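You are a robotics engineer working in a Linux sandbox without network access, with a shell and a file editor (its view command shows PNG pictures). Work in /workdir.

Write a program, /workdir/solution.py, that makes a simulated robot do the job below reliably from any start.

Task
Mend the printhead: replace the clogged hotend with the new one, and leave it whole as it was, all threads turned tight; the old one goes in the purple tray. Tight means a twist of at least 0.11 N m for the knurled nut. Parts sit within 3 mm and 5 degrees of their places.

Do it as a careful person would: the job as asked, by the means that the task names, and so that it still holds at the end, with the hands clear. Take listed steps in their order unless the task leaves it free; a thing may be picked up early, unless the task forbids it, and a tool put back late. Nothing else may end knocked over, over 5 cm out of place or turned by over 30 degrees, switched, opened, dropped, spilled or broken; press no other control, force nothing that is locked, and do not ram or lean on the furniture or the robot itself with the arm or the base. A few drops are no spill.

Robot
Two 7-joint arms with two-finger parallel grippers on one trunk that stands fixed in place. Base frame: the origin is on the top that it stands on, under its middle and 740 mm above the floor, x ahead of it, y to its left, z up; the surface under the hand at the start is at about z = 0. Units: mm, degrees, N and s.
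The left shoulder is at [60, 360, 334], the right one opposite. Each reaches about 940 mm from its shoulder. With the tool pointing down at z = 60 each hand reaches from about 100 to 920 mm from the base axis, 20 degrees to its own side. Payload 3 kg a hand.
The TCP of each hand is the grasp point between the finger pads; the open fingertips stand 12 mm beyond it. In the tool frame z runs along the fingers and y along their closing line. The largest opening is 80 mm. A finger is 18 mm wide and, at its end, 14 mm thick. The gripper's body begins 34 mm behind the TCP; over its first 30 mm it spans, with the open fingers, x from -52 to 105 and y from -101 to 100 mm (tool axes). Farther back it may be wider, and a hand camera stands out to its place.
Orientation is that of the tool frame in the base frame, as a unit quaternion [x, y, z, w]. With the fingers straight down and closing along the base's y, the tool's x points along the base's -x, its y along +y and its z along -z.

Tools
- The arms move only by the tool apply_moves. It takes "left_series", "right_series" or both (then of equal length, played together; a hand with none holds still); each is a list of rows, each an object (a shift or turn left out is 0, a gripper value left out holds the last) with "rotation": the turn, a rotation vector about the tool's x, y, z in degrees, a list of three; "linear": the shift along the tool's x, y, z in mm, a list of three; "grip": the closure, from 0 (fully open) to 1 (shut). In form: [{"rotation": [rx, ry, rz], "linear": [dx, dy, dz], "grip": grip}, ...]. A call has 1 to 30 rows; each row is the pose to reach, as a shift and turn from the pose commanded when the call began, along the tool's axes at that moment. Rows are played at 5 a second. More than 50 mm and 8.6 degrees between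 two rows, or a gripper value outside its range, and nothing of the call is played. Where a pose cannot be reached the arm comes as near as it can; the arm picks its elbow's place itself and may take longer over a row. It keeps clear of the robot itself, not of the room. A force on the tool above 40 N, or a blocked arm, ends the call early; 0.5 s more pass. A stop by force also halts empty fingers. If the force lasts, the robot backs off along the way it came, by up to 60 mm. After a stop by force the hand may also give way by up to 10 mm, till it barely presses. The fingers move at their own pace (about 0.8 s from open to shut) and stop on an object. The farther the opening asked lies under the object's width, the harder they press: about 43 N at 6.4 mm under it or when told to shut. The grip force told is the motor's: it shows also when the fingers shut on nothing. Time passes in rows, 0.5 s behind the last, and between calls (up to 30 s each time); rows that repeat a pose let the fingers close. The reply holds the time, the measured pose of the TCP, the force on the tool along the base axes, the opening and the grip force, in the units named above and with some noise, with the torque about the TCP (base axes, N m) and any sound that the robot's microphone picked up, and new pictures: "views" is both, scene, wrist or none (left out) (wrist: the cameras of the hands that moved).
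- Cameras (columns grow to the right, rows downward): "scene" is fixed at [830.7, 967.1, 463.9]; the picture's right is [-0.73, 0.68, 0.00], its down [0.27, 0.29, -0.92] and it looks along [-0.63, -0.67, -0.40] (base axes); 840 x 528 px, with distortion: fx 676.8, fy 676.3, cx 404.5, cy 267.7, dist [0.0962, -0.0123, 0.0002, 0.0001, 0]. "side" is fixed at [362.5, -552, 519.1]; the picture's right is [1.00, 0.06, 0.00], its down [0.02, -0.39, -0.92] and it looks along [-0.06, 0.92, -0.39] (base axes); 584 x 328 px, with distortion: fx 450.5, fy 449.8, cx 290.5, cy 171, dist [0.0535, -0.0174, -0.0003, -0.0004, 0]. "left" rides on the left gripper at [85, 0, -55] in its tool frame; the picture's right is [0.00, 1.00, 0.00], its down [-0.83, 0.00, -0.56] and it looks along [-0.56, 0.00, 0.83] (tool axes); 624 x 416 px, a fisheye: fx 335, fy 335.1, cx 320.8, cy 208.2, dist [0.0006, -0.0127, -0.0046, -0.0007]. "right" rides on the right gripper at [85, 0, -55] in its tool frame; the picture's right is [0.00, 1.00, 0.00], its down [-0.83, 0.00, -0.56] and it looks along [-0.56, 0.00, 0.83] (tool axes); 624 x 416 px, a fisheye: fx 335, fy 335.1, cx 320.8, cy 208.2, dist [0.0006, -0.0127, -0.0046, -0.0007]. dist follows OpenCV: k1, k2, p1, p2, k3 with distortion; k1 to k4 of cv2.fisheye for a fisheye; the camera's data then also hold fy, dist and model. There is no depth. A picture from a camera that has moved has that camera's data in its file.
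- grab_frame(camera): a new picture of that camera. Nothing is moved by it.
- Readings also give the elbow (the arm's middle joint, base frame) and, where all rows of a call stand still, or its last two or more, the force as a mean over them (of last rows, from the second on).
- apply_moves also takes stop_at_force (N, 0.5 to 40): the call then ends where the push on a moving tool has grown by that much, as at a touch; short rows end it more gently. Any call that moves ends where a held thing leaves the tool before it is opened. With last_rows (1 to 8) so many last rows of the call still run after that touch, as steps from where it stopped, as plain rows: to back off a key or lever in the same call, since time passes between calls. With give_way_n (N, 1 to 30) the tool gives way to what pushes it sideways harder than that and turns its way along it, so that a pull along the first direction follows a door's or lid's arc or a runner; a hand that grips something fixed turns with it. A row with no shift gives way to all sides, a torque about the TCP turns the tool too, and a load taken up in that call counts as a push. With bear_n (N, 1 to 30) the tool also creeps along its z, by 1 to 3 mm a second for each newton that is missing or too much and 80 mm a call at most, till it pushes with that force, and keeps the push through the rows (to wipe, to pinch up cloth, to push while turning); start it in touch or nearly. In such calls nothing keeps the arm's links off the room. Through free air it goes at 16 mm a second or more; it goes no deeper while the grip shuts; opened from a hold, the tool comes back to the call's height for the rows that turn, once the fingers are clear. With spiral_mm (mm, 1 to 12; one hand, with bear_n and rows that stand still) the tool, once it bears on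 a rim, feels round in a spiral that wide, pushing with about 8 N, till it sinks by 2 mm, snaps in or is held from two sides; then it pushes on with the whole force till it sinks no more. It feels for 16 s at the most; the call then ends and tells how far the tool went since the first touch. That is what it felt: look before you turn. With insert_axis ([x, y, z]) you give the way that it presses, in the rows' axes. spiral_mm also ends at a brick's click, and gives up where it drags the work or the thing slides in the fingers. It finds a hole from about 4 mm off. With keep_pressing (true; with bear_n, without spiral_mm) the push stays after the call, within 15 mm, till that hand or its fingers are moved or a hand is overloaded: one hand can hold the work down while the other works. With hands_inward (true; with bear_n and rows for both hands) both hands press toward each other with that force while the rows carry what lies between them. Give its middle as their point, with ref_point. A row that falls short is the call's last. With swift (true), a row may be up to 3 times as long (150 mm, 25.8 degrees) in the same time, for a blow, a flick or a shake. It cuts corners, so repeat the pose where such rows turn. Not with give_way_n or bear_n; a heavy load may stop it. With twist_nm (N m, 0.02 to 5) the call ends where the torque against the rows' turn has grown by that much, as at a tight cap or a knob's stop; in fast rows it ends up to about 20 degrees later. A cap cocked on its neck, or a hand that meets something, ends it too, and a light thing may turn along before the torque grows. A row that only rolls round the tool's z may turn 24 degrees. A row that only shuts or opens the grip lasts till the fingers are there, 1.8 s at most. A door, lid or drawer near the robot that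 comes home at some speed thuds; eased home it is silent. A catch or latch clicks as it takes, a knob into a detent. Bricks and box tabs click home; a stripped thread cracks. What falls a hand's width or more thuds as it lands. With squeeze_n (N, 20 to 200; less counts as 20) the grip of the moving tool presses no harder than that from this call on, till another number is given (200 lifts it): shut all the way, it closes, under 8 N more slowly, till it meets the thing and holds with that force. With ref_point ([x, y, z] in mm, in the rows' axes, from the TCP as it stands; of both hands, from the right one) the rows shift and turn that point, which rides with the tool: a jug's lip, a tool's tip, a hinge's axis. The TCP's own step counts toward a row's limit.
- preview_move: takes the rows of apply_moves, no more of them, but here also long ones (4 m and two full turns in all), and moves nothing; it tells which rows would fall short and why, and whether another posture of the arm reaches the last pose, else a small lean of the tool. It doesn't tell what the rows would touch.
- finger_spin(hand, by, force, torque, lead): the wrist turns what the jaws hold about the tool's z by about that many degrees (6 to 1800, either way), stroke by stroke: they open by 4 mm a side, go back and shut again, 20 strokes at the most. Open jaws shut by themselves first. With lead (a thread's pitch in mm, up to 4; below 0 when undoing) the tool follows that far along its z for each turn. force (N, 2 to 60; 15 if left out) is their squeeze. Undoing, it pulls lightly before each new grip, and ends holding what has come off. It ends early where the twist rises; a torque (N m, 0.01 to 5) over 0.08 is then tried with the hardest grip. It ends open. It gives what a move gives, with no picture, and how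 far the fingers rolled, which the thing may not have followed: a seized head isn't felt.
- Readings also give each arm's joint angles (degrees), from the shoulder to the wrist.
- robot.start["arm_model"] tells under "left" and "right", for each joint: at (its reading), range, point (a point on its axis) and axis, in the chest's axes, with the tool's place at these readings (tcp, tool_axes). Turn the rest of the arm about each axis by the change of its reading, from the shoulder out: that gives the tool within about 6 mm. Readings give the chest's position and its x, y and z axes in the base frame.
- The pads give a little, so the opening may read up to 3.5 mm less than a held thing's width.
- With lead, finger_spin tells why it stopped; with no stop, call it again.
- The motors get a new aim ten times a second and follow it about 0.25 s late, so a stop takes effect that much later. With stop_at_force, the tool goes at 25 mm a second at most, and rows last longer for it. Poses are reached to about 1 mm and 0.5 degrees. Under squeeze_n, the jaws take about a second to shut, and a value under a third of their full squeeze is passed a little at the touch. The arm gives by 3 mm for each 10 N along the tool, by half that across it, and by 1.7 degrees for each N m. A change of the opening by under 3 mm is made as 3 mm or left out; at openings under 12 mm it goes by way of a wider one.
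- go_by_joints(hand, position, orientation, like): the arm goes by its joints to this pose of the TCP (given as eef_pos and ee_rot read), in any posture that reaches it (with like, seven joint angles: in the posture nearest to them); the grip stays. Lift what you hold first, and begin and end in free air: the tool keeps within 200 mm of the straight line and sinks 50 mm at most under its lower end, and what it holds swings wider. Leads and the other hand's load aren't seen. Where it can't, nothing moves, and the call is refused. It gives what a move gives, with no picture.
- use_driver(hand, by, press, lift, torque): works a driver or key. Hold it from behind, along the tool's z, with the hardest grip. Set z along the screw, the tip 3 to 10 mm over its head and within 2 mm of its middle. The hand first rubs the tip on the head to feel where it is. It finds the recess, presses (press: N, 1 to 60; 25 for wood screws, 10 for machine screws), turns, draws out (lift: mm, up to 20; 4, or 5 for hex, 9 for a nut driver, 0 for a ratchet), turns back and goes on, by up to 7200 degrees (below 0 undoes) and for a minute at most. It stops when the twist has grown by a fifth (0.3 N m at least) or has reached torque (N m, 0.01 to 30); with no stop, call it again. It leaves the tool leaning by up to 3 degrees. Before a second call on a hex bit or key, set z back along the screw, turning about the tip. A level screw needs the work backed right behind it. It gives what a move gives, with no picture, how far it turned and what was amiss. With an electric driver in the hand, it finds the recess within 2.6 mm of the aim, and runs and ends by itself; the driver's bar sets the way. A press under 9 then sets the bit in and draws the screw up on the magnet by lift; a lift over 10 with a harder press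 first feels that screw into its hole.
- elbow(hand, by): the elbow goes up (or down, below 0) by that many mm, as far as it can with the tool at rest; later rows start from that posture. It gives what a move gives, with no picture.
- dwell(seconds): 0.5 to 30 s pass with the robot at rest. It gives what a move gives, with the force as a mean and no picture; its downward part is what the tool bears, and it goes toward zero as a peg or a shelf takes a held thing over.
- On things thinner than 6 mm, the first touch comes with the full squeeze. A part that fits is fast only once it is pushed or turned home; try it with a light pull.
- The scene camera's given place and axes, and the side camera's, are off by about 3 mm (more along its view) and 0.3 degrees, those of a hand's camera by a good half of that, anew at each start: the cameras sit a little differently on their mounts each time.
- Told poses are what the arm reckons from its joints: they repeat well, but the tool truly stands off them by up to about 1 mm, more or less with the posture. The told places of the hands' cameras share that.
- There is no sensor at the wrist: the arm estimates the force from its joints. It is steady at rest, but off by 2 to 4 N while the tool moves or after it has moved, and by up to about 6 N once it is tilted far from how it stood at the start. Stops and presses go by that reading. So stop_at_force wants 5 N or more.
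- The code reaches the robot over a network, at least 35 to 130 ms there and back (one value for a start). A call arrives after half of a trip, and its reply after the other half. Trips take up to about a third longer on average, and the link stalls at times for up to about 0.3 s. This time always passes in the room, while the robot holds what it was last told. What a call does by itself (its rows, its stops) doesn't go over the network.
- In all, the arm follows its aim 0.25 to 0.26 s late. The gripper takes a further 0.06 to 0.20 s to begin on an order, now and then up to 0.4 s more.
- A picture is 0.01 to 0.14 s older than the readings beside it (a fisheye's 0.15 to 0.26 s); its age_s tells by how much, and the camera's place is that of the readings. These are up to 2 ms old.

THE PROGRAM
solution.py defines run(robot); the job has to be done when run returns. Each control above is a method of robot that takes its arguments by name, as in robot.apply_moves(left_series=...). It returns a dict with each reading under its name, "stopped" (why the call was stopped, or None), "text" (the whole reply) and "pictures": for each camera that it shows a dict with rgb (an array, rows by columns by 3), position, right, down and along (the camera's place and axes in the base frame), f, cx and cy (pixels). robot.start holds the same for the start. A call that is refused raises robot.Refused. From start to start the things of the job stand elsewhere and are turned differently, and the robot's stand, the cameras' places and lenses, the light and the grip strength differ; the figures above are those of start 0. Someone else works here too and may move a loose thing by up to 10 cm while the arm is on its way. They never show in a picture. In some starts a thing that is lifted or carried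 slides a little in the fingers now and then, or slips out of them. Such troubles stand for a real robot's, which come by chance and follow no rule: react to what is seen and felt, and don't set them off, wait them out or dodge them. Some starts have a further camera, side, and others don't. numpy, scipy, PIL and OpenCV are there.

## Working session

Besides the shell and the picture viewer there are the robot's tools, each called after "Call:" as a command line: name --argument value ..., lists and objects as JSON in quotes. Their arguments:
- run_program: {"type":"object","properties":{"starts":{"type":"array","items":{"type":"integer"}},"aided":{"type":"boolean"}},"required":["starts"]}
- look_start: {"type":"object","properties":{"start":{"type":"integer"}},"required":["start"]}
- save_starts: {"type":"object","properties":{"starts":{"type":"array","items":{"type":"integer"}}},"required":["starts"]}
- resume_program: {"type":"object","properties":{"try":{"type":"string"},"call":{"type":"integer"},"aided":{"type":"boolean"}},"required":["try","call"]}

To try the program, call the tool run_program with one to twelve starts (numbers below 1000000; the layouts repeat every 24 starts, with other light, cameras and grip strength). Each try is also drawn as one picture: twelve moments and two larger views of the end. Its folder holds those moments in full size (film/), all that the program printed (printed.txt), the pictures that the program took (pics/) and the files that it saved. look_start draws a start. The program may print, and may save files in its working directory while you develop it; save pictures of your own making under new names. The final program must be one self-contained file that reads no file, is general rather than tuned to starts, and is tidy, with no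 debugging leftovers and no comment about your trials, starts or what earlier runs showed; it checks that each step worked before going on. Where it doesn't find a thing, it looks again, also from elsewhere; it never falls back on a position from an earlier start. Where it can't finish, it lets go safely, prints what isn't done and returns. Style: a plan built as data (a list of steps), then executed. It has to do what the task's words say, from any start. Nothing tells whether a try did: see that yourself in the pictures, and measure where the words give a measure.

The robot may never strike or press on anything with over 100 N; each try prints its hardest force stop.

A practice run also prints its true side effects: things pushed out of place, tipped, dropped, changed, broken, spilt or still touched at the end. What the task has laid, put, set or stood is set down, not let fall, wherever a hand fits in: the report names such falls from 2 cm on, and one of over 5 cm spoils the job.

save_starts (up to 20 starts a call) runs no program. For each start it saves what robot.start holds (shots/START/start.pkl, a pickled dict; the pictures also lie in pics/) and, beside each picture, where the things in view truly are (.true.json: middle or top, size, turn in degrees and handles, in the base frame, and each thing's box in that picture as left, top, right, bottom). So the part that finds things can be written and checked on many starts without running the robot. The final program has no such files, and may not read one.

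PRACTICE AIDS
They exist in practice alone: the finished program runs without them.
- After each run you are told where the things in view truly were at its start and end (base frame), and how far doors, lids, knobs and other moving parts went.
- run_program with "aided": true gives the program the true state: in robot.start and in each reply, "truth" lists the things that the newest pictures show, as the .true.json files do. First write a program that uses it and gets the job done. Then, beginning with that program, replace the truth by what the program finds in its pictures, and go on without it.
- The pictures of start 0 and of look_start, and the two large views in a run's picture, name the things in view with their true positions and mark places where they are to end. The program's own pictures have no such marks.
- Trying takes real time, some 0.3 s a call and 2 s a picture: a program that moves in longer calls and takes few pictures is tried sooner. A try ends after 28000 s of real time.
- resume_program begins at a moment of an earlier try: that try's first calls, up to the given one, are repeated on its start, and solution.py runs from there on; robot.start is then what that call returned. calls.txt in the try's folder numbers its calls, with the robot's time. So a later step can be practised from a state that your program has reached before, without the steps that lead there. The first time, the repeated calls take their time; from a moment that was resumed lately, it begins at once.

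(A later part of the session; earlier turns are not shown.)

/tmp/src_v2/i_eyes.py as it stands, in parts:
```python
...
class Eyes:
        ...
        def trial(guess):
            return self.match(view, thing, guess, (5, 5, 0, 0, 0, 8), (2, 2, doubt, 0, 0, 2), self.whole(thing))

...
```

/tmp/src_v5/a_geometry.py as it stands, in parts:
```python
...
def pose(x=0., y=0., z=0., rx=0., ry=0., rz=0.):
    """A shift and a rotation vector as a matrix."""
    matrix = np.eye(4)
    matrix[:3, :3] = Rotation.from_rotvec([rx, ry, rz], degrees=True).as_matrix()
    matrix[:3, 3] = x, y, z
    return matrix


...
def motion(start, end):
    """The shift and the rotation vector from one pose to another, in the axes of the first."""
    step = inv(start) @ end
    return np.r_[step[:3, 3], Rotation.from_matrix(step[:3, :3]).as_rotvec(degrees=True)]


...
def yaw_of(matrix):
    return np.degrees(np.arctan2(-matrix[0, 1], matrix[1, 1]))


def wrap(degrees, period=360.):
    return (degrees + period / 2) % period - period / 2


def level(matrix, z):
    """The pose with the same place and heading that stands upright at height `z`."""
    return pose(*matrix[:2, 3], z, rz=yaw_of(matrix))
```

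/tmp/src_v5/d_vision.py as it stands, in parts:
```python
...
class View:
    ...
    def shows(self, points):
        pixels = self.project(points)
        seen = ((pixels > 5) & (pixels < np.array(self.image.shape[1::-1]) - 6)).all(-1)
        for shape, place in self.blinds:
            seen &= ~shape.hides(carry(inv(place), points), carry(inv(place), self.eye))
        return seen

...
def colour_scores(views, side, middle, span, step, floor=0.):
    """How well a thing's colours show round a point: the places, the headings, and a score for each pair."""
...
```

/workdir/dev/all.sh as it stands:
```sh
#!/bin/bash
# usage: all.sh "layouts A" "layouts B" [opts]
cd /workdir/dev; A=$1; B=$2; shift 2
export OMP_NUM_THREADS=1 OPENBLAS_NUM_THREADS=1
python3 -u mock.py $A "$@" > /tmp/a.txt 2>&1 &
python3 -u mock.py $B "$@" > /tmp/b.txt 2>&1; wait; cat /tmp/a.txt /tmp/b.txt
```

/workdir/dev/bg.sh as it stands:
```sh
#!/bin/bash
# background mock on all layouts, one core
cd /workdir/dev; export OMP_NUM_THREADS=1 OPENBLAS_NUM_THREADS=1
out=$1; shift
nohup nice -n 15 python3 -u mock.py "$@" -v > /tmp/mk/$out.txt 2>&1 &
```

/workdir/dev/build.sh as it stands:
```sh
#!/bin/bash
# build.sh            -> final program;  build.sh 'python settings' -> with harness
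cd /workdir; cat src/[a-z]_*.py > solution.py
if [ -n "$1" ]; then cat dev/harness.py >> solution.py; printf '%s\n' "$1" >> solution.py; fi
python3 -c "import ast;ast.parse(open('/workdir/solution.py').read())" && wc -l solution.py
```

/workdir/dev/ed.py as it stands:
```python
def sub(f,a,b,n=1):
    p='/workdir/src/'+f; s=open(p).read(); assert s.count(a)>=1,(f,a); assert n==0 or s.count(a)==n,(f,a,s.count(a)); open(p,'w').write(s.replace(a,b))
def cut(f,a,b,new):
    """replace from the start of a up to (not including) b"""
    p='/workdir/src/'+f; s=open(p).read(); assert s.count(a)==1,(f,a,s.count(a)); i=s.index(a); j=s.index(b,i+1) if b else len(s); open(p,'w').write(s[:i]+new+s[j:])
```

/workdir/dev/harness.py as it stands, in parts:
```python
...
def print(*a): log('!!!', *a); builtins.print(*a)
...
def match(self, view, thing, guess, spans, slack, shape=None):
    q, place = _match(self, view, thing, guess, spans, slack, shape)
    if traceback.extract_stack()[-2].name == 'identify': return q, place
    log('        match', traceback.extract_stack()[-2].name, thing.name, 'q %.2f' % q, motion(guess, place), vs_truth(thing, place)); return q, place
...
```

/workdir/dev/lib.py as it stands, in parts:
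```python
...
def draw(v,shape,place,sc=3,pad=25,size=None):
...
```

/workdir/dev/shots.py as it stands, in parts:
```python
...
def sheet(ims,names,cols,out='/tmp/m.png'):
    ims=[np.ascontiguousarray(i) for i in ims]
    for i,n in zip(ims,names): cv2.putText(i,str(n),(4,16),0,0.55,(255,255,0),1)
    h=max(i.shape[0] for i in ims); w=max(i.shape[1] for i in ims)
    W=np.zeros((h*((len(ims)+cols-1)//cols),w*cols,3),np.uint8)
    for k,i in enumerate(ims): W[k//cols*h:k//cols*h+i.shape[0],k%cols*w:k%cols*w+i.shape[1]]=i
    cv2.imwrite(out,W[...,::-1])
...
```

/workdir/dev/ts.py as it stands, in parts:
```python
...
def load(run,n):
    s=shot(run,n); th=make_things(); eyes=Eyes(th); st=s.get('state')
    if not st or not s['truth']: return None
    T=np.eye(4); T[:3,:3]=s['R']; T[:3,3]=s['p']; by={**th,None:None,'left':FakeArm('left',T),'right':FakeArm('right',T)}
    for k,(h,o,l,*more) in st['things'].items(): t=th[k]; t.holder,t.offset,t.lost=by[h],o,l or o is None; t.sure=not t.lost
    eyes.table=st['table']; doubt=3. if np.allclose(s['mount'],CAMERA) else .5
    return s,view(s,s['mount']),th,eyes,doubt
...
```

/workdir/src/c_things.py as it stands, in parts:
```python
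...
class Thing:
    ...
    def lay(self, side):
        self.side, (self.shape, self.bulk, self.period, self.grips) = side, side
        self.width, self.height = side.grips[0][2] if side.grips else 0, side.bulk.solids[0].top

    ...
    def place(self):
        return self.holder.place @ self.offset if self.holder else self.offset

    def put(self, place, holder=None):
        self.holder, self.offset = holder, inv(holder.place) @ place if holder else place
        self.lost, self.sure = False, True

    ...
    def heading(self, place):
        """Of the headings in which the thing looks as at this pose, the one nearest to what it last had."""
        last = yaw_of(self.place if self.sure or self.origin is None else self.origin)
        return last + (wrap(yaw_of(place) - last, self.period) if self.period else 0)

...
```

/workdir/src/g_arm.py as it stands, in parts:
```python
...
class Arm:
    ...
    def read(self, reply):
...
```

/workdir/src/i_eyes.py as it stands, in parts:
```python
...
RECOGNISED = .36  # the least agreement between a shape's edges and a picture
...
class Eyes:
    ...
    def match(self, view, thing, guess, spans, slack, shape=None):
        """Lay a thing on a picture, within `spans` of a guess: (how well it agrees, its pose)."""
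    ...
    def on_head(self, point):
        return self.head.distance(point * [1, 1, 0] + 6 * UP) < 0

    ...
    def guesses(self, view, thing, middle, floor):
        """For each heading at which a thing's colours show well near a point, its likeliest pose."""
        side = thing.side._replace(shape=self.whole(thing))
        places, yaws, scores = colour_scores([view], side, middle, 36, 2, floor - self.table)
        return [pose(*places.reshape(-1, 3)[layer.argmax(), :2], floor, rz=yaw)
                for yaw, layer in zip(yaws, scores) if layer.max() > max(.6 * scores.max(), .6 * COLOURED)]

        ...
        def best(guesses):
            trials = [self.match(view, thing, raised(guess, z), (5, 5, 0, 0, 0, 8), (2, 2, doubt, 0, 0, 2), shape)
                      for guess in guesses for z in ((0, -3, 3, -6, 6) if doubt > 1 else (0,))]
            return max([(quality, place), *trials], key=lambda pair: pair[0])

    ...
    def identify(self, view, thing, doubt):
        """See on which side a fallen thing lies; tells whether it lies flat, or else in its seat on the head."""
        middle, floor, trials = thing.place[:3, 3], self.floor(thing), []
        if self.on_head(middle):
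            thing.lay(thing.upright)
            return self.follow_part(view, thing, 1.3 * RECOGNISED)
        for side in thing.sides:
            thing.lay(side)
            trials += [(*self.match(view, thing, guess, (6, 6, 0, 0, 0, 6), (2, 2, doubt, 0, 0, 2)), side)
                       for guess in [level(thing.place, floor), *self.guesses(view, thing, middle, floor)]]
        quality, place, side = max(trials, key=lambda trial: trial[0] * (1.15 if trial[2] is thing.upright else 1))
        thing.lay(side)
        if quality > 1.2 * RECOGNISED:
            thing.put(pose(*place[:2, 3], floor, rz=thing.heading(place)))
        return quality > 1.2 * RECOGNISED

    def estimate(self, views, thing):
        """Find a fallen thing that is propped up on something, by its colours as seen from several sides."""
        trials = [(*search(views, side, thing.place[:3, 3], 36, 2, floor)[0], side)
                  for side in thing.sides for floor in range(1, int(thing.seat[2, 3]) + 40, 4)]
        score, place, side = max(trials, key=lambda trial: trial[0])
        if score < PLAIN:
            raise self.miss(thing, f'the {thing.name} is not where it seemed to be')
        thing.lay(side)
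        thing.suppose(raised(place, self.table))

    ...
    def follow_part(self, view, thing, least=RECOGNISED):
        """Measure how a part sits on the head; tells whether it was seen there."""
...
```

```bash
cd /workdir/dev; cat > aa4.py <<'EOF'
from ts import *
ims=[];names=[]
for run,n in (('023_start240',22),('023_start259',22),('023_start259',47),('017_start148',20),('023_start242',41)):
    s,v,th,eyes,doubt=load(run,n)
    for name in ('shroud','duct'):
        t=th[name]
        if t.holder or not v.shows(t.place[None,:3,3]).all() or norm((t.place-v.tool)[:2,3])>30: continue
        P=t.place
        for side in t.sides[::2]:
            t.lay(side); pl,y,sc=colour_scores([v],side,P[:3,3],36,2,0); g=eyes.guesses(v,t,P[:3,3],eyes.table)
            print(run,n,name,'score %.2f'%sc.max(),'true yaw %.0f'%wrap(yaw_of(P),90),[(*motion(P,x)[:2].round().tolist(),round(yaw_of(x))) for x in g][:9],'q at truth %.2f'%eyes.match(v,t,P,(3,3,0,0,0,3),(2,2,.5,0,0,2))[0])
        t.lay(t.upright); ims.append(draw(v,t.shape,P,size=370)); names.append(name)
sheet(ims,names,5)
EOF
python3 aa4.py
```

```text
023_start240 22 shroud score 0.46 true yaw 20 [(35.0, -10.0, 0), (33.0, -8.0, 10), (35.0, -8.0, 20), (37.0, -3.0, 30), (17.0, -40.0, 40), (23.0, -36.0, 50), (26.0, -33.0, 60), (21.0, -42.0, 70), (33.0, -16.0, 80)] q at truth 0.87
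023_start240 22 shroud score 0.47 true yaw 20 [(-1.0, -8.0, 0), (-0.0, -6.0, 10), (-2.0, -6.0, 20), (2.0, -7.0, 30), (2.0, -7.0, 40), (2.0, -5.0, 50), (4.0, -6.0, 60), (3.0, -10.0, 70), (2.0, -13.0, 80)] q at truth 0.86
023_start259 22 shroud score 0.46 true yaw -9 [(-2.0, -2.0, 0), (1.0, -4.0, 10), (41.0, -26.0, 20), (40.0, -24.0, 30), (40.0, -20.0, 40), (39.0, -18.0, 50), (39.0, -14.0, 60), (38.0, -8.0, 70), (34.0, -9.0, 80)] q at truth 0.97
023_start259 22 shroud score 0.39 true yaw -9 [(3.0, -8.0, 0), (1.0, -4.0, 10), (5.0, -5.0, 20), (-1.0, -8.0, 30), (5.0, -3.0, 40), (1.0, -8.0, 50), (5.0, -5.0, 60), (3.0, -6.0, 70), (1.0, -8.0, 80)] q at truth 0.93
023_start259 47 shroud score 0.47 true yaw -10 [(0.0, -2.0, 0), (-35.0, -10.0, 10), (-40.0, 21.0, 20), (-40.0, 19.0, 30), (-39.0, 15.0, 40), (-39.0, 13.0, 50), (-39.0, 11.0, 60), (1.0, -4.0, 70), (2.0, -2.0, 80)] q at truth 0.15
023_start259 47 shroud score 0.48 true yaw -10 [(-2.0, -2.0, 0), (3.0, -6.0, 10), (-1.0, -4.0, 20), (-7.0, -7.0, 30), (-7.0, -7.0, 40), (-3.0, -5.0, 50), (-3.0, -7.0, 60), (-2.0, -2.0, 70), (0.0, -2.0, 80)] q at truth 0.09
017_start148 20 shroud score 0.45 true yaw 27 [(41.0, 19.0, 0), (3.0, 5.0, 10), (-8.0, 45.0, 20), (42.0, 7.0, 30), (40.0, 8.0, 40), (-7.0, 44.0, 50), (40.0, 17.0, 60), (41.0, 19.0, 70), (45.0, 17.0, 80)] q at truth 0.80
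017_start148 20 shroud score 0.42 true yaw 27 [(-1.0, 7.0, 0), (4.0, 7.0, 10), (-2.0, 5.0, 20), (1.0, 6.0, 30), (0.0, 4.0, 40), (4.0, 7.0, 50), (0.0, 4.0, 60), (0.0, 9.0, 70), (2.0, 8.0, 80)] q at truth 0.81
023_start242 41 shroud score 0.62 true yaw 31 [(2.0, 3.0, 0), (3.0, 5.0, 10), (0.0, 4.0, 20), (-1.0, 5.0, 30), (1.0, 6.0, 40), (0.0, 4.0, 50), (2.0, 8.0, 60), (-1.0, 3.0, 70), (1.0, 9.0, 80)] q at truth 0.98
023_start242 41 shroud score 0.56 true yaw 31 [(-1.0, 3.0, 0), (2.0, 3.0, 10), (3.0, 5.0, 20), (1.0, 6.0, 30), (2.0, 8.0, 40), (0.0, 4.0, 50), (-0.0, 7.0, 60), (-3.0, 7.0, 70), (4.0, 7.0, 80)] q at truth 0.99
```

View /tmp/m.png

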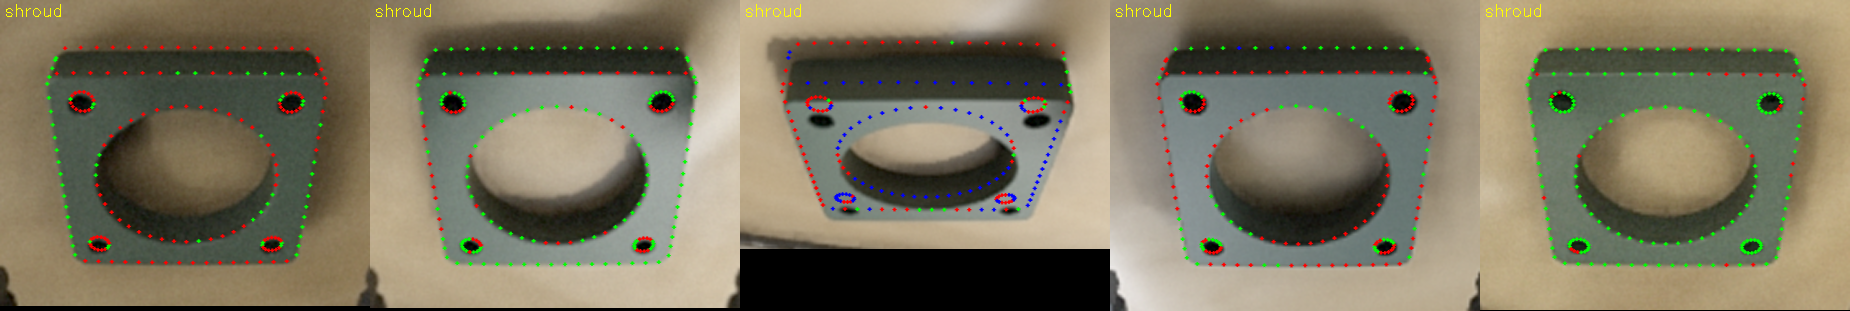

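```bash
cd /workdir/dev; python3 - <<'EOF'
from ed import *
sub('i_eyes.py',"colour_scores([view], side, middle, 36, 2, floor - self.table)","colour_scores([view], side, middle, 24, 2, floor - self.table)")
cut('i_eyes.py',"        middle, floor, trials = thing.place[:3, 3], self.floor(thing), []","    def estimate(",'''        def best(side, guesses):
            thing.lay(side)
            trials = [self.match(view, thing, guess, (6, 6, 0, 0, 0, 6), (2, 2, doubt, 0, 0, 2)) for guess in guesses]
            return *max(trials, key=lambda trial: trial[0]), side

        lead, floor, found = thing.place, self.floor(thing), []
        if self.on_head(lead[:3, 3]):
            thing.lay(thing.upright)
            return self.follow_part(view, thing, 1.3 * RECOGNISED)
        for side in thing.sides:
            thing.lay(side)
            found.append(best(side, [level(lead, floor), *self.guesses(view, thing, lead[:3, 3], floor)]))
        upright = best(thing.upright, [level(place, floor) for _, place, _ in found])
        quality, place, side = max(found + [upright], key=lambda trial: trial[0] * (1.2 if trial[2] is thing.upright else 1))
        thing.lay(side)
        if quality > 1.2 * RECOGNISED:
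            thing.put(pose(*place[:2, 3], floor, rz=thing.heading(place)))
        return quality > 1.2 * RECOGNISED

''')
p='harness.py'; s=open(p).read()
s=s.replace("if traceback.extract_stack()[-2].name == 'identify': return q, place","if 'identify' in [f.name for f in traceback.extract_stack()[-5:]] and traceback.extract_stack()[-2].name != 'follow_part': return q, place")
open(p,'w').write(s)
EOF
export OMP_NUM_THREADS=1 OPENBLAS_NUM_THREADS=1; (timeout 560 python3 aa3.py 0 > /tmp/a.txt 2>&1 &  timeout 560 python3 aa3.py 1 > /tmp/b.txt 2>&1; wait); cat /tmp/a.txt /tmp/b.txt | cut -c1-130
```

```text
023_start259 29 old hotend doubt 3.0 locate [  2.7 179.8] identify True [2.9 0. ] side 0
023_start259 33 new hotend doubt 3.0 locate [4.  0.7] identify True [1.9 0.7] side 0
023_start259 47 shroud doubt 3.0 locate [6.2 0.6] identify True [1.6 0.6] side 2
017_start148 22 duct doubt 0.5 locate [99 99] identify True [0.3 0. ] side 0
front nut 9 [9. 9.] max s [0.23 1.95] q0 [0.66 0.67 0.75] ratio [0.79 0.81 0.91]
grille 9 [9. 9.] max s [2.25 6.69] q0 [0.91 0.93 0.94] ratio [0.96 0.97 1.  ]
shroud 9 [8. 8.] max s [3.61 5.  ] q0 [0.38 0.84 0.86] ratio [1.01 1.01 1.5 ]
clamp 8 [8. 8.] max s [1.25 3.92] q0 [0.92 0.93 0.94] ratio [0.69 0.71 0.72]
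rear nut 4 [4. 4.] max s [0.22 1.84] q0 [0.77 0.79 0.79] ratio [0.58 0.67 0.72]
fan 4 [4. 4.] max s [1.05 4.88] q0 [0.83 0.88 0.89] ratio [0.58 0.85 1.  ]
duct 5 [4. 5.] max s [2.47 6.69] q0 [0.86 0.86 0.88] ratio [0.52 0.57 0.58]
old hotend 2 [1. 1.] max s [12.13  4.24] q0 [0.66 0.69] ratio [0.59 0.71]
new hotend 6 [5. 6.] max s [5.47 3.73] q0 [0.59 0.67 0.68] ratio [0.69 0.7  0.79]
020_start168 22 duct doubt 0.5 locate [99 99] identify True [0.1 0.3] side 0
023_start259 32 new hotend doubt 3.0 locate [4.1 1. ] identify True [1.8 0.9] side 0
023_start259 34 new hotend doubt 3.0 locate [3.9 0.1] identify True [2.3 0.6] side 0
rear nut 9 [9. 9.] max s [0.33 2.  ] q0 [0.58 0.69 0.7 ] ratio [0.82 0.91 0.92]
fan 9 [9. 9.] max s [1.02 5.26] q0 [0.81 0.85 0.9 ] ratio [0.99 1.01 1.01]
duct 8 [7. 8.] max s [2.82 7.25] q0 [0.77 0.79 0.84] ratio [0.56 0.59 0.64]
old hotend 4 [4. 4.] max s [2.16 4.  ] q0 [0.64 0.66 0.67] ratio [0.7  0.72 0.76]
front nut 4 [4. 4.] max s [0.25 1.92] q0 [0.67 0.73 0.81] ratio [0.64 0.7  0.74]
grille 4 [4. 4.] max s [2.1  6.54] q0 [0.97 0.97 0.99] ratio [0.97 0.98 0.98]
shroud 5 [5. 5.] max s [1.07 4.64] q0 [0.8  0.87 0.96] ratio [0.88 1.   1.03]
clamp 5 [5. 5.] max s [1.24 3.94] q0 [0.91 0.95 0.95] ratio [0.65 0.69 0.73]
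new hotend 4 [2. 4.] max s [5.5  2.03] q0 [0.55 0.57 0.63] ratio [0.61 0.67 0.78]
```

```bash
cd /workdir/runs; sed -n '/==== step 17/,/==== step 19/p' 023_start242/log.txt | grep -v "match\|pic " | awk '{print $1,$2,$3,$4,$5,$6}' | awk '$3 ~ /\+/ || $4 ~ /s$/' | cut -c1-70 | awk '{printf "%s | ", $0; if (NR%2==0) print ""}' | head -60; cd ../dev; ./all.sh "3" "0" move=1 | cut -c1-220
```

```text
445 702.6 0+ 4s r rise<travel<approach | 446 704.7 0+ 6s r go<swing<travel | 
448 705.9 0+ 4s r move<hover<visit | 449 706.7 0+ 3s r grip<look<hover | 
451 707.6 0+ 3s r move<straddle<pick | 452 710.5 0+ 9s r feel<straddle<pick | 
453 711.5 0+ 5s r grip<close_on<pick | 455 713.8 0+11s r rise<approach<bring [339.1 | 
456 715.9 0+10s r go<swing<travel [294.7 | 458 717.1 0+ 4s r move<thread_on<fasten | 
459 717.9 0+ 3s r grip<look<thread_on | 461 719.0 0+ 4s r move<thread_on<fasten | 
462 720.4 0+18s r feel<thread_on<fasten [294.9 | 463 721.1 0+29s r grip<look<fasten [294.9 | 
465 722.2 0+24s r grip<let_go<fasten [294.9 | 466 723.0 0+ 3s r move<fasten<_run_code | 
469 727.7 0+172s r strokes<fasten<_run_code [294.6 | 470 734.1 0+208s r strokes<fasten<_run_code [294.7 | 
471 740.5 0+158s r strokes<fasten<_run_code [294.7 | 472 741.9 0+48s r feel<comes_off<fasten [294.7 | 
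473 742.6 0+25s r move<comes_off<fasten [294.7 | 474 749.0 0+132s r strokes<fasten<_run_code [294.5 | 
475 755.4 0+85s r strokes<fasten<_run_code [294.8 | 476 761.5 0+80s r strokes<fasten<_run_code [294.4 | 
477 767.9 0+96s r strokes<fasten<_run_code [294.9 | 478 774.3 0+96s r strokes<fasten<_run_code [295.2 | 
479 780.6 0+59s r strokes<fasten<_run_code [294.4 | 480 786.8 0+43s r strokes<fasten<_run_code [294.4 | 
481 792.8 0+47s r strokes<fasten<_run_code [294.7 | 482 794.0 0+ 6s r grip<fasten<_run_code | 
483 805.6 0+95s r tighten<fasten<_run_code [294.3 | 484 806.3 0+ 2s r move<seated<fasten | 
485 807.1 0+ 2s r move<seated<fasten | 486 808.1 0+ 2s r grip<look<seated | 
489 811.8 0+ 2s r rise<travel<approach | 490 813.9 0+ 4s r go<swing<travel | 
492 815.1 0+ 2s r move<hover<visit | 493 815.8 0+ 2s r grip<look<hover | 
495 816.8 0+ 2s r move<straddle<pick | 496 819.8 0+ 5s r feel<straddle<pick | 
497 821.0 0+ 4s r grip<close_on<pick | 499 823.1 0+ 7s r rise<approach<bring | 
500 825.5 0+12s r go<swing<travel [239.6 | 502 826.9 0+ 6s r move<thread_on<fasten | 
503 827.7 0+ 3s r grip<look<thread_on | 505 828.8 0+ 3s r move<thread_on<fasten | 
506 830.2 0+ 8s r feel<thread_on<fasten | 507 831.0 0+ 8s r grip<look<fasten | 
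509 832.0 0+ 5s r grip<let_go<fasten | 510 832.8 0+ 2s r move<fasten<_run_code | 
513 837.1 0+24s r strokes<fasten<_run_code [240.2 | 514 841.5 0+30s r strokes<fasten<_run_code [240.1 | 
515 846.1 0+35s r strokes<fasten<_run_code [240.3 | 516 850.2 0+30s r strokes<fasten<_run_code [240.3 | 
517 851.6 0+11s r feel<comes_off<fasten [240.2 | 518 852.3 0+ 7s r move<comes_off<fasten | 
519 856.5 0+29s r strokes<fasten<_run_code [240. | 520 861.3 0+43s r strokes<fasten<_run_code [240. | 
521 865.7 0+35s r strokes<fasten<_run_code [240. | 522 870.0 0+38s r strokes<fasten<_run_code [239.9 | 
523 874.4 0+33s r strokes<fasten<_run_code [239.9 | 524 878.8 0+33s r strokes<fasten<_run_code [239.9 | 
525 883.2 0+32s r strokes<fasten<_run_code [239.9 | 526 887.5 0+33s r strokes<fasten<_run_code [239.9 | 
527 892.5 0+39s r strokes<fasten<_run_code [240. | 528 897.6 0+40s r strokes<fasten<_run_code [240.1 | 
529 902.0 0+30s r strokes<fasten<_run_code [239.7 | 530 906.8 0+43s r strokes<fasten<_run_code [239.6 | 
531 911.5 0+38s r strokes<fasten<_run_code [239.8 | 532 915.7 0+32s r strokes<fasten<_run_code [239.8 | 
533 920.1 0+25s r strokes<fasten<_run_code [239.8 | 534 924.5 0+26s r strokes<fasten<_run_code [239.9 | 
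535 928.9 0+28s r strokes<fasten<_run_code [239.9 | 536 930.2 0+ 6s r grip<fasten<_run_code | 
537 968.9 0+331s r tighten<fasten<_run_code [240.1 | 538 981.2 0+172s r tighten<fasten<_run_code [240.5 | 
539 982.0 0+ 8s r move<seated<fasten | 540 982.7 0+ 1s r move<seated<fasten | 
541 983.7 0+ 2s r grip<look<seated | 3 OK  ['left'] sim 848 calls 467 swings 108 pics 64 strokes 42 cpu 217 max 76 leaflet 21 (put the clogged hotend in the purple tray) slid [ 61. 102.]
      Trying to put the clogged hotend in the purple tray: no hand can take the old hotend the right way x1
0 OK  ['left'] sim 826 calls 431 swings 85 pics 62 strokes 42 cpu 195 max 62 leaflet 29 (find the things) slid [79. -4.]
```

```bash
cd /workdir; rm -rf /tmp/src_v6; cp -r src /tmp/src_v6; dev/build.sh 'STOP = 99'; mkdir -p /tmp/mk; dev/bg.sh slip6 slip=0.2 tip=1 move=2
```

```text
2120 solution.py
```

Call:
run_program --starts '[240,243,246,249]' --aided true

```text
start 240: the program ran to its end; ended at 1224 s after 655 calls; force stops 0; side effects: none; picture: runs/024_start240/film.png
truly, at the start (base frame, mm): head carriage middle [350.0, 514.0, 51.0], turned -69.0 degrees; new hotend middle [226.0, 354.0, 11.0], turned 117.0 degrees; neck clamp middle [346.0, 513.0, 52.0], turned -69.0 degrees; cooling duct middle [300.0, 495.0, 52.0], turned -69.0 degrees; fan shroud middle [327.0, 505.0, 64.0], turned -69.0 degrees; head fan middle [327.0, 505.0, 76.0], turned -69.0 degrees; fan grille middle [327.0, 505.0, 88.0], turned -69.0 degrees; knurled nut middle [339.0, 531.0, 98.0], turned -69.0 degrees; knurled nut middle [316.0, 480.0, 98.0], turned -69.0 degrees; clogged hotend middle [324.0, 504.0, 45.0], turned -69.0 degrees; purple tray top [81.0, 166.0, 4.0], turned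 -138.0 degrees; leaflet middle [522.0, 178.0, 133.0], turned -151.0 degrees; sun gear middle [293.0, -18.0, 19.0], turned -140.0 degrees; leaflet middle [793.0, -121.0, 133.0], turned 45.0 degrees
truly, at the end (base frame, mm): head carriage middle [352.0, 513.0, 51.0], turned -69.0 degrees; new hotend middle [327.0, 504.0, 45.0], turned -69.0 degrees; neck clamp middle [349.0, 512.0, 52.0], turned -69.0 degrees; cooling duct middle [303.0, 494.0, 52.0], turned -68.0 degrees; fan shroud middle [329.0, 505.0, 64.0], turned -69.0 degrees; head fan middle [330.0, 505.0, 76.0], turned -69.0 degrees; fan grille middle [331.0, 505.0, 88.0], turned -69.0 degrees; knurled nut middle [341.0, 531.0, 98.0], turned -62.0 degrees; knurled nut middle [319.0, 479.0, 98.0], turned -12.0 degrees; clogged hotend middle [82.0, 168.0, 15.0], turned 160.0 degrees; purple tray top [81.0, 166.0, 4.0], turned -138.0 degrees
Trying to put in the new hotend: the new hotend sat askew in the fingers
Trying to put on the shroud: the shroud sat askew in the fingers
finished, real 5601 s, clock 1224

start 243: the program ran to its end; ended at 1359 s after 734 calls; force stops 2, the hardest at 40 N; side effects: none; picture: runs/024_start243/film.png
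truly, at the start (base frame, mm): head carriage middle [311.0, 512.0, 51.0], turned -107.0 degrees; new hotend middle [341.0, 315.0, 11.0], turned 131.0 degrees; neck clamp middle [307.0, 513.0, 52.0], turned -107.0 degrees; cooling duct middle [260.0, 527.0, 52.0], turned -107.0 degrees; fan shroud middle [288.0, 519.0, 64.0], turned -107.0 degrees; head fan middle [288.0, 519.0, 76.0], turned -107.0 degrees; fan grille middle [288.0, 519.0, 88.0], turned -107.0 degrees; knurled nut middle [313.0, 532.0, 98.0], turned -107.0 degrees; knurled nut middle [263.0, 506.0, 98.0], turned -107.0 degrees; clogged hotend middle [284.0, 520.0, 45.0], turned -107.0 degrees; purple tray top [81.0, 166.0, 4.0], turned -138.0 degrees; leaflet middle [533.0, 275.0, 133.0], turned -142.0 degrees; leaflet middle [793.0, -121.0, 133.0], turned 45.0 degrees; sun gear middle [293.0, -18.0, 19.0], turned -140.0 degrees
truly, at the end (base frame, mm): head carriage middle [312.0, 513.0, 51.0], turned -108.0 degrees; new hotend middle [286.0, 523.0, 45.0], turned 71.0 degrees; neck clamp middle [309.0, 515.0, 52.0], turned -107.0 degrees; cooling duct middle [263.0, 530.0, 52.0], turned -108.0 degrees; fan shroud middle [290.0, 521.0, 64.0], turned -108.0 degrees; head fan middle [290.0, 521.0, 76.0], turned -108.0 degrees; fan grille middle [290.0, 521.0, 88.0], turned -108.0 degrees; knurled nut middle [315.0, 534.0, 98.0], turned -118.0 degrees; knurled nut middle [264.0, 508.0, 98.0], turned -154.0 degrees; clogged hotend middle [80.0, 169.0, 15.0], turned -140.0 degrees; purple tray top [81.0, 166.0, 4.0], turned -138.0 degrees
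Trying to undo the rear nut: the rear nut slipped out of the fingers
Trying to put in the new hotend: the new hotend slipped out of the fingers
Trying to put in the new hotend: the new hotend sat askew in the fingers
Trying to put on the cooling duct: stopped in row 13 (left hand): the force on the tool passed its limit at 40 N (the readings are from after the stop); the commanded pose is now the measured one
Trying to turn the front nut tight: stopped in row 10 (left hand): the force on the tool passed its limit at 40 N (the readings are from after the stop); the commanded pose is now the measured one
finished, real 5497 s, clock 1359

start 246: the program ran to its end; ended at 1046 s after 584 calls; force stops 0; side effects: none; picture: runs/024_start246/film.png
truly, at the start (base frame, mm): head carriage middle [290.0, 275.0, 51.0], turned -139.0 degrees; new hotend middle [225.0, 431.0, 11.0], turned -44.0 degrees; neck clamp middle [287.0, 278.0, 52.0], turned -139.0 degrees; cooling duct middle [255.0, 315.0, 52.0], turned -139.0 degrees; fan shroud middle [274.0, 293.0, 64.0], turned -139.0 degrees; head fan middle [274.0, 293.0, 76.0], turned -139.0 degrees; fan grille middle [274.0, 293.0, 88.0], turned -139.0 degrees; knurled nut middle [302.0, 291.0, 98.0], turned -139.0 degrees; knurled nut middle [246.0, 295.0, 98.0], turned -139.0 degrees; clogged hotend middle [272.0, 295.0, 45.0], turned -139.0 degrees; purple tray top [81.0, 166.0, 4.0], turned -138.0 degrees; leaflet middle [533.0, 142.0, 133.0], turned -143.0 degrees; leaflet middle [793.0, -121.0, 133.0], turned 45.0 degrees; sun gear middle [293.0, -18.0, 19.0], turned -140.0 degrees
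truly, at the end (base frame, mm): head carriage middle [290.0, 275.0, 51.0], turned -139.0 degrees; new hotend middle [565.0, 129.0, 14.0], turned -175.0 degrees; neck clamp middle [250.0, 125.0, 7.0], turned 86.0 degrees; cooling duct middle [202.0, -58.0, 7.0], turned 176.0 degrees; fan shroud middle [297.0, -115.0, 5.0], turned 175.0 degrees; head fan middle [418.0, 340.0, 8.0], turned 176.0 degrees; fan grille middle [371.0, -187.0, 4.0], turned -140.0 degrees; knurled nut middle [203.0, 78.0, 6.0], turned -126.0 degrees; knurled nut middle [178.0, 5.0, 6.0], turned 5.0 degrees; clogged hotend middle [81.0, 170.0, 15.0], turned -171.0 degrees; purple tray top [81.0, 166.0, 4.0], turned -138.0 degrees; leaflet middle [533.0, 142.0, 133.0], turned -143.0 degrees; sun gear middle [293.0, -18.0, 19.0], turned -140.0 degrees
Trying to put in the new hotend: the new hotend slipped out of the fingers
Trying to put in the new hotend: the new hotend is nowhere to be seen
Trying to put in the new hotend: the new hotend is nowhere to be seen
Trying to put in the new hotend: the new hotend is nowhere to be seen
Trying to put in the new hotend: the new hotend is nowhere to be seen
Trying to put in the new hotend: the new hotend is nowhere to be seen
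Trying to put in the new hotend: the new hotend is nowhere to be seen
Trying to put in the new hotend: the new hotend is nowhere to be seen
FAILED at 11 put in the new hotend

start 249: the program ran to its end; ended at 1140 s after 578 calls; force stops 0; side effects: none; picture: runs/024_start249/film.png
truly, at the start (base frame, mm): head carriage middle [520.0, -214.0, 51.0], turned 113.0 degrees; new hotend middle [403.0, 97.0, 11.0], turned 89.0 degrees; neck clamp middle [523.0, -213.0, 52.0], turned 113.0 degrees; cooling duct middle [568.0, -193.0, 52.0], turned 113.0 degrees; fan shroud middle [542.0, -205.0, 64.0], turned 113.0 degrees; head fan middle [542.0, -205.0, 76.0], turned 113.0 degrees; fan grille middle [542.0, -205.0, 88.0], turned 113.0 degrees; knurled nut middle [531.0, -231.0, 98.0], turned 113.0 degrees; knurled nut middle [552.0, -178.0, 98.0], turned 113.0 degrees; clogged hotend middle [545.0, -203.0, 45.0], turned 113.0 degrees; purple tray top [339.0, -54.0, 4.0], turned 135.0 degrees; leaflet middle [350.0, -363.0, 133.0], turned 137.0 degrees; purple tray middle [339.0, -54.0, 14.0], turned 135.0 degrees
truly, at the end (base frame, mm): head carriage middle [520.0, -215.0, 51.0], turned 113.0 degrees; new hotend middle [545.0, -204.0, 45.0], turned 113.0 degrees; neck clamp middle [524.0, -213.0, 52.0], turned 114.0 degrees; cooling duct middle [569.0, -194.0, 52.0], turned 113.0 degrees; fan shroud middle [542.0, -205.0, 64.0], turned 113.0 degrees; head fan middle [542.0, -205.0, 76.0], turned 113.0 degrees; fan grille middle [542.0, -205.0, 88.0], turned 113.0 degrees; knurled nut middle [531.0, -231.0, 98.0], turned 173.0 degrees; knurled nut middle [552.0, -179.0, 98.0], turned -94.0 degrees; clogged hotend middle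 [337.0, -58.0, 15.0], turned -12.0 degrees; purple tray top [339.0, -54.0, 4.0], turned 135.0 degrees
finished, real 5804 s, clock 1140
```

```bash
cd /workdir/runs; sed -n '/==== step 11/,$p' 024_start246/log.txt | grep -v "match best" | cut -c1-210 | head -50
```

```text
==== step 11 put in the new hotend after call 263 clock 482.6 real 2274
265 494.0  0+ 2s r rise<travel<travel [ 81.9 165.9 155.9] n4 e[ 0.2 -0.4 -0.9] F [ 1  0 -1] w 30.7 0.1 [ 77  12  10 132  -3  35 -10]
266 497.1  0+ 4s r go<swing<travel [568.2 -81.4 457.5] e[-0.3  1.6  0.1] F [2 0 1] w 30.7 0.0 [ 31  -9  -2 117   0  50  -9]
267 499.2  0+ 4s r go<swing<travel [ 444.4 -615.8  746. ] e[-0.8  0.8 -0.3] F [2 1 2] w 30.7 0.0 [-16 -31 -14 103   4  64  -8]
268 502.7  0+ 5s r go<swing<travel [-134.4 -918.5  584.8] e[1.1 0.4 0.3] dq[ 6.  0. -6.  0.  1.  0. -0.] F [ 1  0 -1] w 30.7 0.1 [-75   2 -38  82   9  85  -7]
269 504.3  0+ 2s r go<swing<travel [-415.2 -758.1  520. ] e[-0.3  0.4  0. ] F [2 0 2] w 30.7 0.1 [-107   17  -42   73   11   94   -6]
270 507.8  0+ 5s l go<swing<travel [  -8.2 1019.8  351.3] e[-0.9 -0.1 -0.1] F [-1  0  2] w 80.1 0.0 [-43  13 -50 117 -72  34  -4]
271 509.9  0+ 3s l go<swing<travel [330.6 633.4 120.7] e[-0.8 -0.9 -0.1] F [0 1 2] w 80.1 0.0 [   1    9  -55  148 -131   -8   -2]
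272 512.2  0+ 3s l go<swing<travel [224.2 433.6 105.5] e[-0.2  0.8  0.5] F [1 0 0] w 80.1 0.1 [  20    9  -58  160 -155  -27   -2]
274 513.3  0+ 1s l move<hover<visit [224.  432.8  53.9] n2 e[-0.2 -0.4  0.1] F [0 0 2] w 35.6 0.1 [  -3   18  -42  163 -131  -20  -32]
275 514.1  0+ 1s l grip<look<hover [224.  432.8  54.2] n1 e[-0.2 -0.4 -0.2] F [0 0 1] w 35.6 0.1 [  -3   18  -42  163 -131  -20  -32]
      pic 28 look<hover<visit
        sightings new hotend [([227.0, 435.0, -0.0], -40)]
278 524.1  0+ 2s l rise<travel<approach [224.  433.1 104.6] n3 e[ 0.2 -0.5  0.4] F [ 0 -1  0] w 35.6 0.1 [  20    9  -60  161 -154  -27   -4]
279 527.0  0+ 5s l go<swing<travel [226.7 434.3 104.7] e[ 0.   0.1 -0.3] dq[ 5. -0. -5.  0.  1.  0. -1.] F [ 0 -2  0] w 35.6 0.2 [ -48    7   -4  162 -150  -26  -36]
281 528.1  0+ 2s l move<hover<visit [226.5 434.5  58.2] n2 e[ 0.1 -0.5  0.5] F [ 1 -2  0] w 35.6 0.0 [ -55   17   -1  162 -139  -18  -52]
282 528.9  0+ 2s l grip<look<hover [226.4 434.3  58.8] n1 e[-0.2 -0.2 -0. ] F [ 1 -1  0] w 35.6 0.1 [ -55   17   -1  162 -139  -18  -52]
      pic 29 look<hover<visit
        sightings new hotend [([227.0, 436.0, -0.0], -40)]
284 530.7  1+ 3s l move<straddle<pick [226.4 434.3  58.8] n1 e[-0.2  0.1  0.1] F [ 1 -1  1] w 35.6 0.2 [ -55   17   -1  162 -139  -18  -52]
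285 533.7  0+ 5s l feel<straddle<pick [226.6 434.5  21. ] n12 e[ 0.1  0.1 -0.2] F [ 0 -1  2] w 35.6 0.1 [ -68   26    8  161 -134  -10  -62]
286 534.7  0+ 2s l grip<close_on<pick [226.6 434.6  20.9] n1 e[ 0.2  0.  -0.1] F [ 0 -1  2] w 20.8 18.4 [ -68   26    8  161 -134  -10  -62]
288 542.3  0+ 3s l rise<approach<set_down [226.3 434.9 105.2] n4 e[ 0.1 -0.3 -0.3] F [ 0 -2 -1] w 20.8 18.1 [ -49    7   -3  162 -150  -26  -36]
289 544.6  0+ 6s l go<swing<travel [301.  520.1 289. ] e[ 0.4  0.5 -0.1] F [1 1 0] w 20.8 18.0 [ -49  -38   -3  162 -150  -26  -36]
   REFUSED go<swing<travel [  9. -11. -10. 126. -73.  21.  30.] it found no way there; nothing moved
   REFUSED go<swing<travel [ -8. -19.  -8. 137. -96.   7.  10.] it found no way there; nothing moved
290 546.6  0+ 4s l go<swing<travel [490.2 503.8 391.2] e[ 0.5  0.5 -0.1] F [1 0 1] w 20.8 17.8 [ -26  -27   -6  147 -119   -7  -10]
   REFUSED go<swing<travel [ 40.   3. -15. 107. -33.  46.  64.] it found no way there; nothing moved
   REFUSED go<swing<travel [ 21.  -6. -12. 119. -58.  31.  43.] it found no way there; nothing moved
   REFUSED go<swing<travel [  7. -12. -10. 127. -76.  19.  27.] it found no way there; nothing moved
   REFUSED go<swing<travel [ -7. -19.  -9. 136. -94.   8.  11.] it found no way there; nothing moved
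   REFUSED go<swing<travel [ 32.  11. -14. 112. -44.  39.  54.] it found no way there; nothing moved
   REFUSED go<swing<travel [ 14.  -1. -11. 123. -66.  25.  35.] it found no way there; nothing moved
   REFUSED go<swing<travel [  3.  -8. -10. 130. -81.  16.  22.] it found no way there; nothing moved
   REFUSED go<swing<travel [ -6. -14.  -9. 135. -93.   9.  13.] it found no way there; nothing moved
291 548.8  0+ 3s l go<swing<travel [567.3 476.8 413.7] e[0.2 0.7 0.1] F [ 0  0 -1] w 20.8 18.4 [ -13  -20   -9  140 -103    2    2]
292 552.3  0+ 8s l go<swing<travel [704.1 191.8 339.5] e[ 0.1  0.  -0.5] dq[-3. -0.  3. -0. -0.  0.  0.] F [1 1 1] w 20.8 18.0 [ 29  11 -10 112 -44  39  54]
293 554.6  0+ 7s l go<swing<travel [ 474.2 -160.3  399.3] e[-0.2  0.3  0.2] F [0 0 1] w 20.8 18.8 [ 65  16 -16  90   3  69  96]
294 556.0  0+ 5s l go<swing<travel [ 466.2 -140.   154.9] e[ 0.2  0.1 -0.1] F [0 0 1] w 20.8 18.0 [ 67  38 -17  90   2  68  96]
296 557.0  0+ 2s l move<lower<set_down [ 466.4 -139.7  155. ] n1 e[-0.5 -0.   0.1] F [0 0 1] w 20.8 18.1 [ 66  38 -17  90   2  68  96]
297 558.2  0+ 3s l move<lower<set_down [ 465.8 -139.9   52.6] n3 e[0.1 0.2 0.3] F [0 0 1] w 20.8 17.9 [ 65  48 -15  90   4  59  96]
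298 561.0  0+ 7s l feel<lower<set_down [ 466.2 -139.8   20.8] n11 e[-0.4  0.2 -0.3] F [0 0 4] w 20.8 18.4 [ 64  51 -14  88   4  57  96]
299 562.0  0+ 2s l grip<let_go<set_down [ 466.2 -139.7   20.6] n1 e[-0.4  0.2 -0.1] F [0 0 3] w 30.7 0.0 [ 64  51 -14  88   4  57  96]
300 562.8  0+ 2s l move<set_down<take [ 465.9 -139.6   58.4] n1 e[-0.2  0.4  0.1] F [ 1 -1  2] w 30.7 0.1 [ 65  47 -15  90   4  60  96]
301 563.6  0+ 1s l grip<look<set_down [ 466.2 -139.7   58.4] n1 e[-0.4  0.1  0.1] F [ 1 -1  2] w 30.7 0.1 [ 65  47 -15  90   4  60  96]
      pic 30 look<set_down<take
        sightings new hotend [([466.0, -138.0, -0.0], 140)]
304 566.2  0+ 2s l rise<travel<travel [ 466.2 -139.9  155.3] n4 e[-0.3  0.1 -0.2] F [0 0 3] w 30.7 0.0 [ 66  38 -16  90   2  68  96]
305 568.5  0+ 3s l go<swing<travel [ 475.1 -160.6  401.2] e[ 0.  -0.9 -0.5] F [-1 -1  0] w 30.7 0.0 [ 65  16 -15  90   2  69  96]
306 571.1  0+ 4s l go<swing<travel [689.1 541.7 440. ] e[-0.2  1.1 -0.2] F [ 0 -2  1] w 30.7 0.0 [  7  16 -26  84   6  78  59]
```

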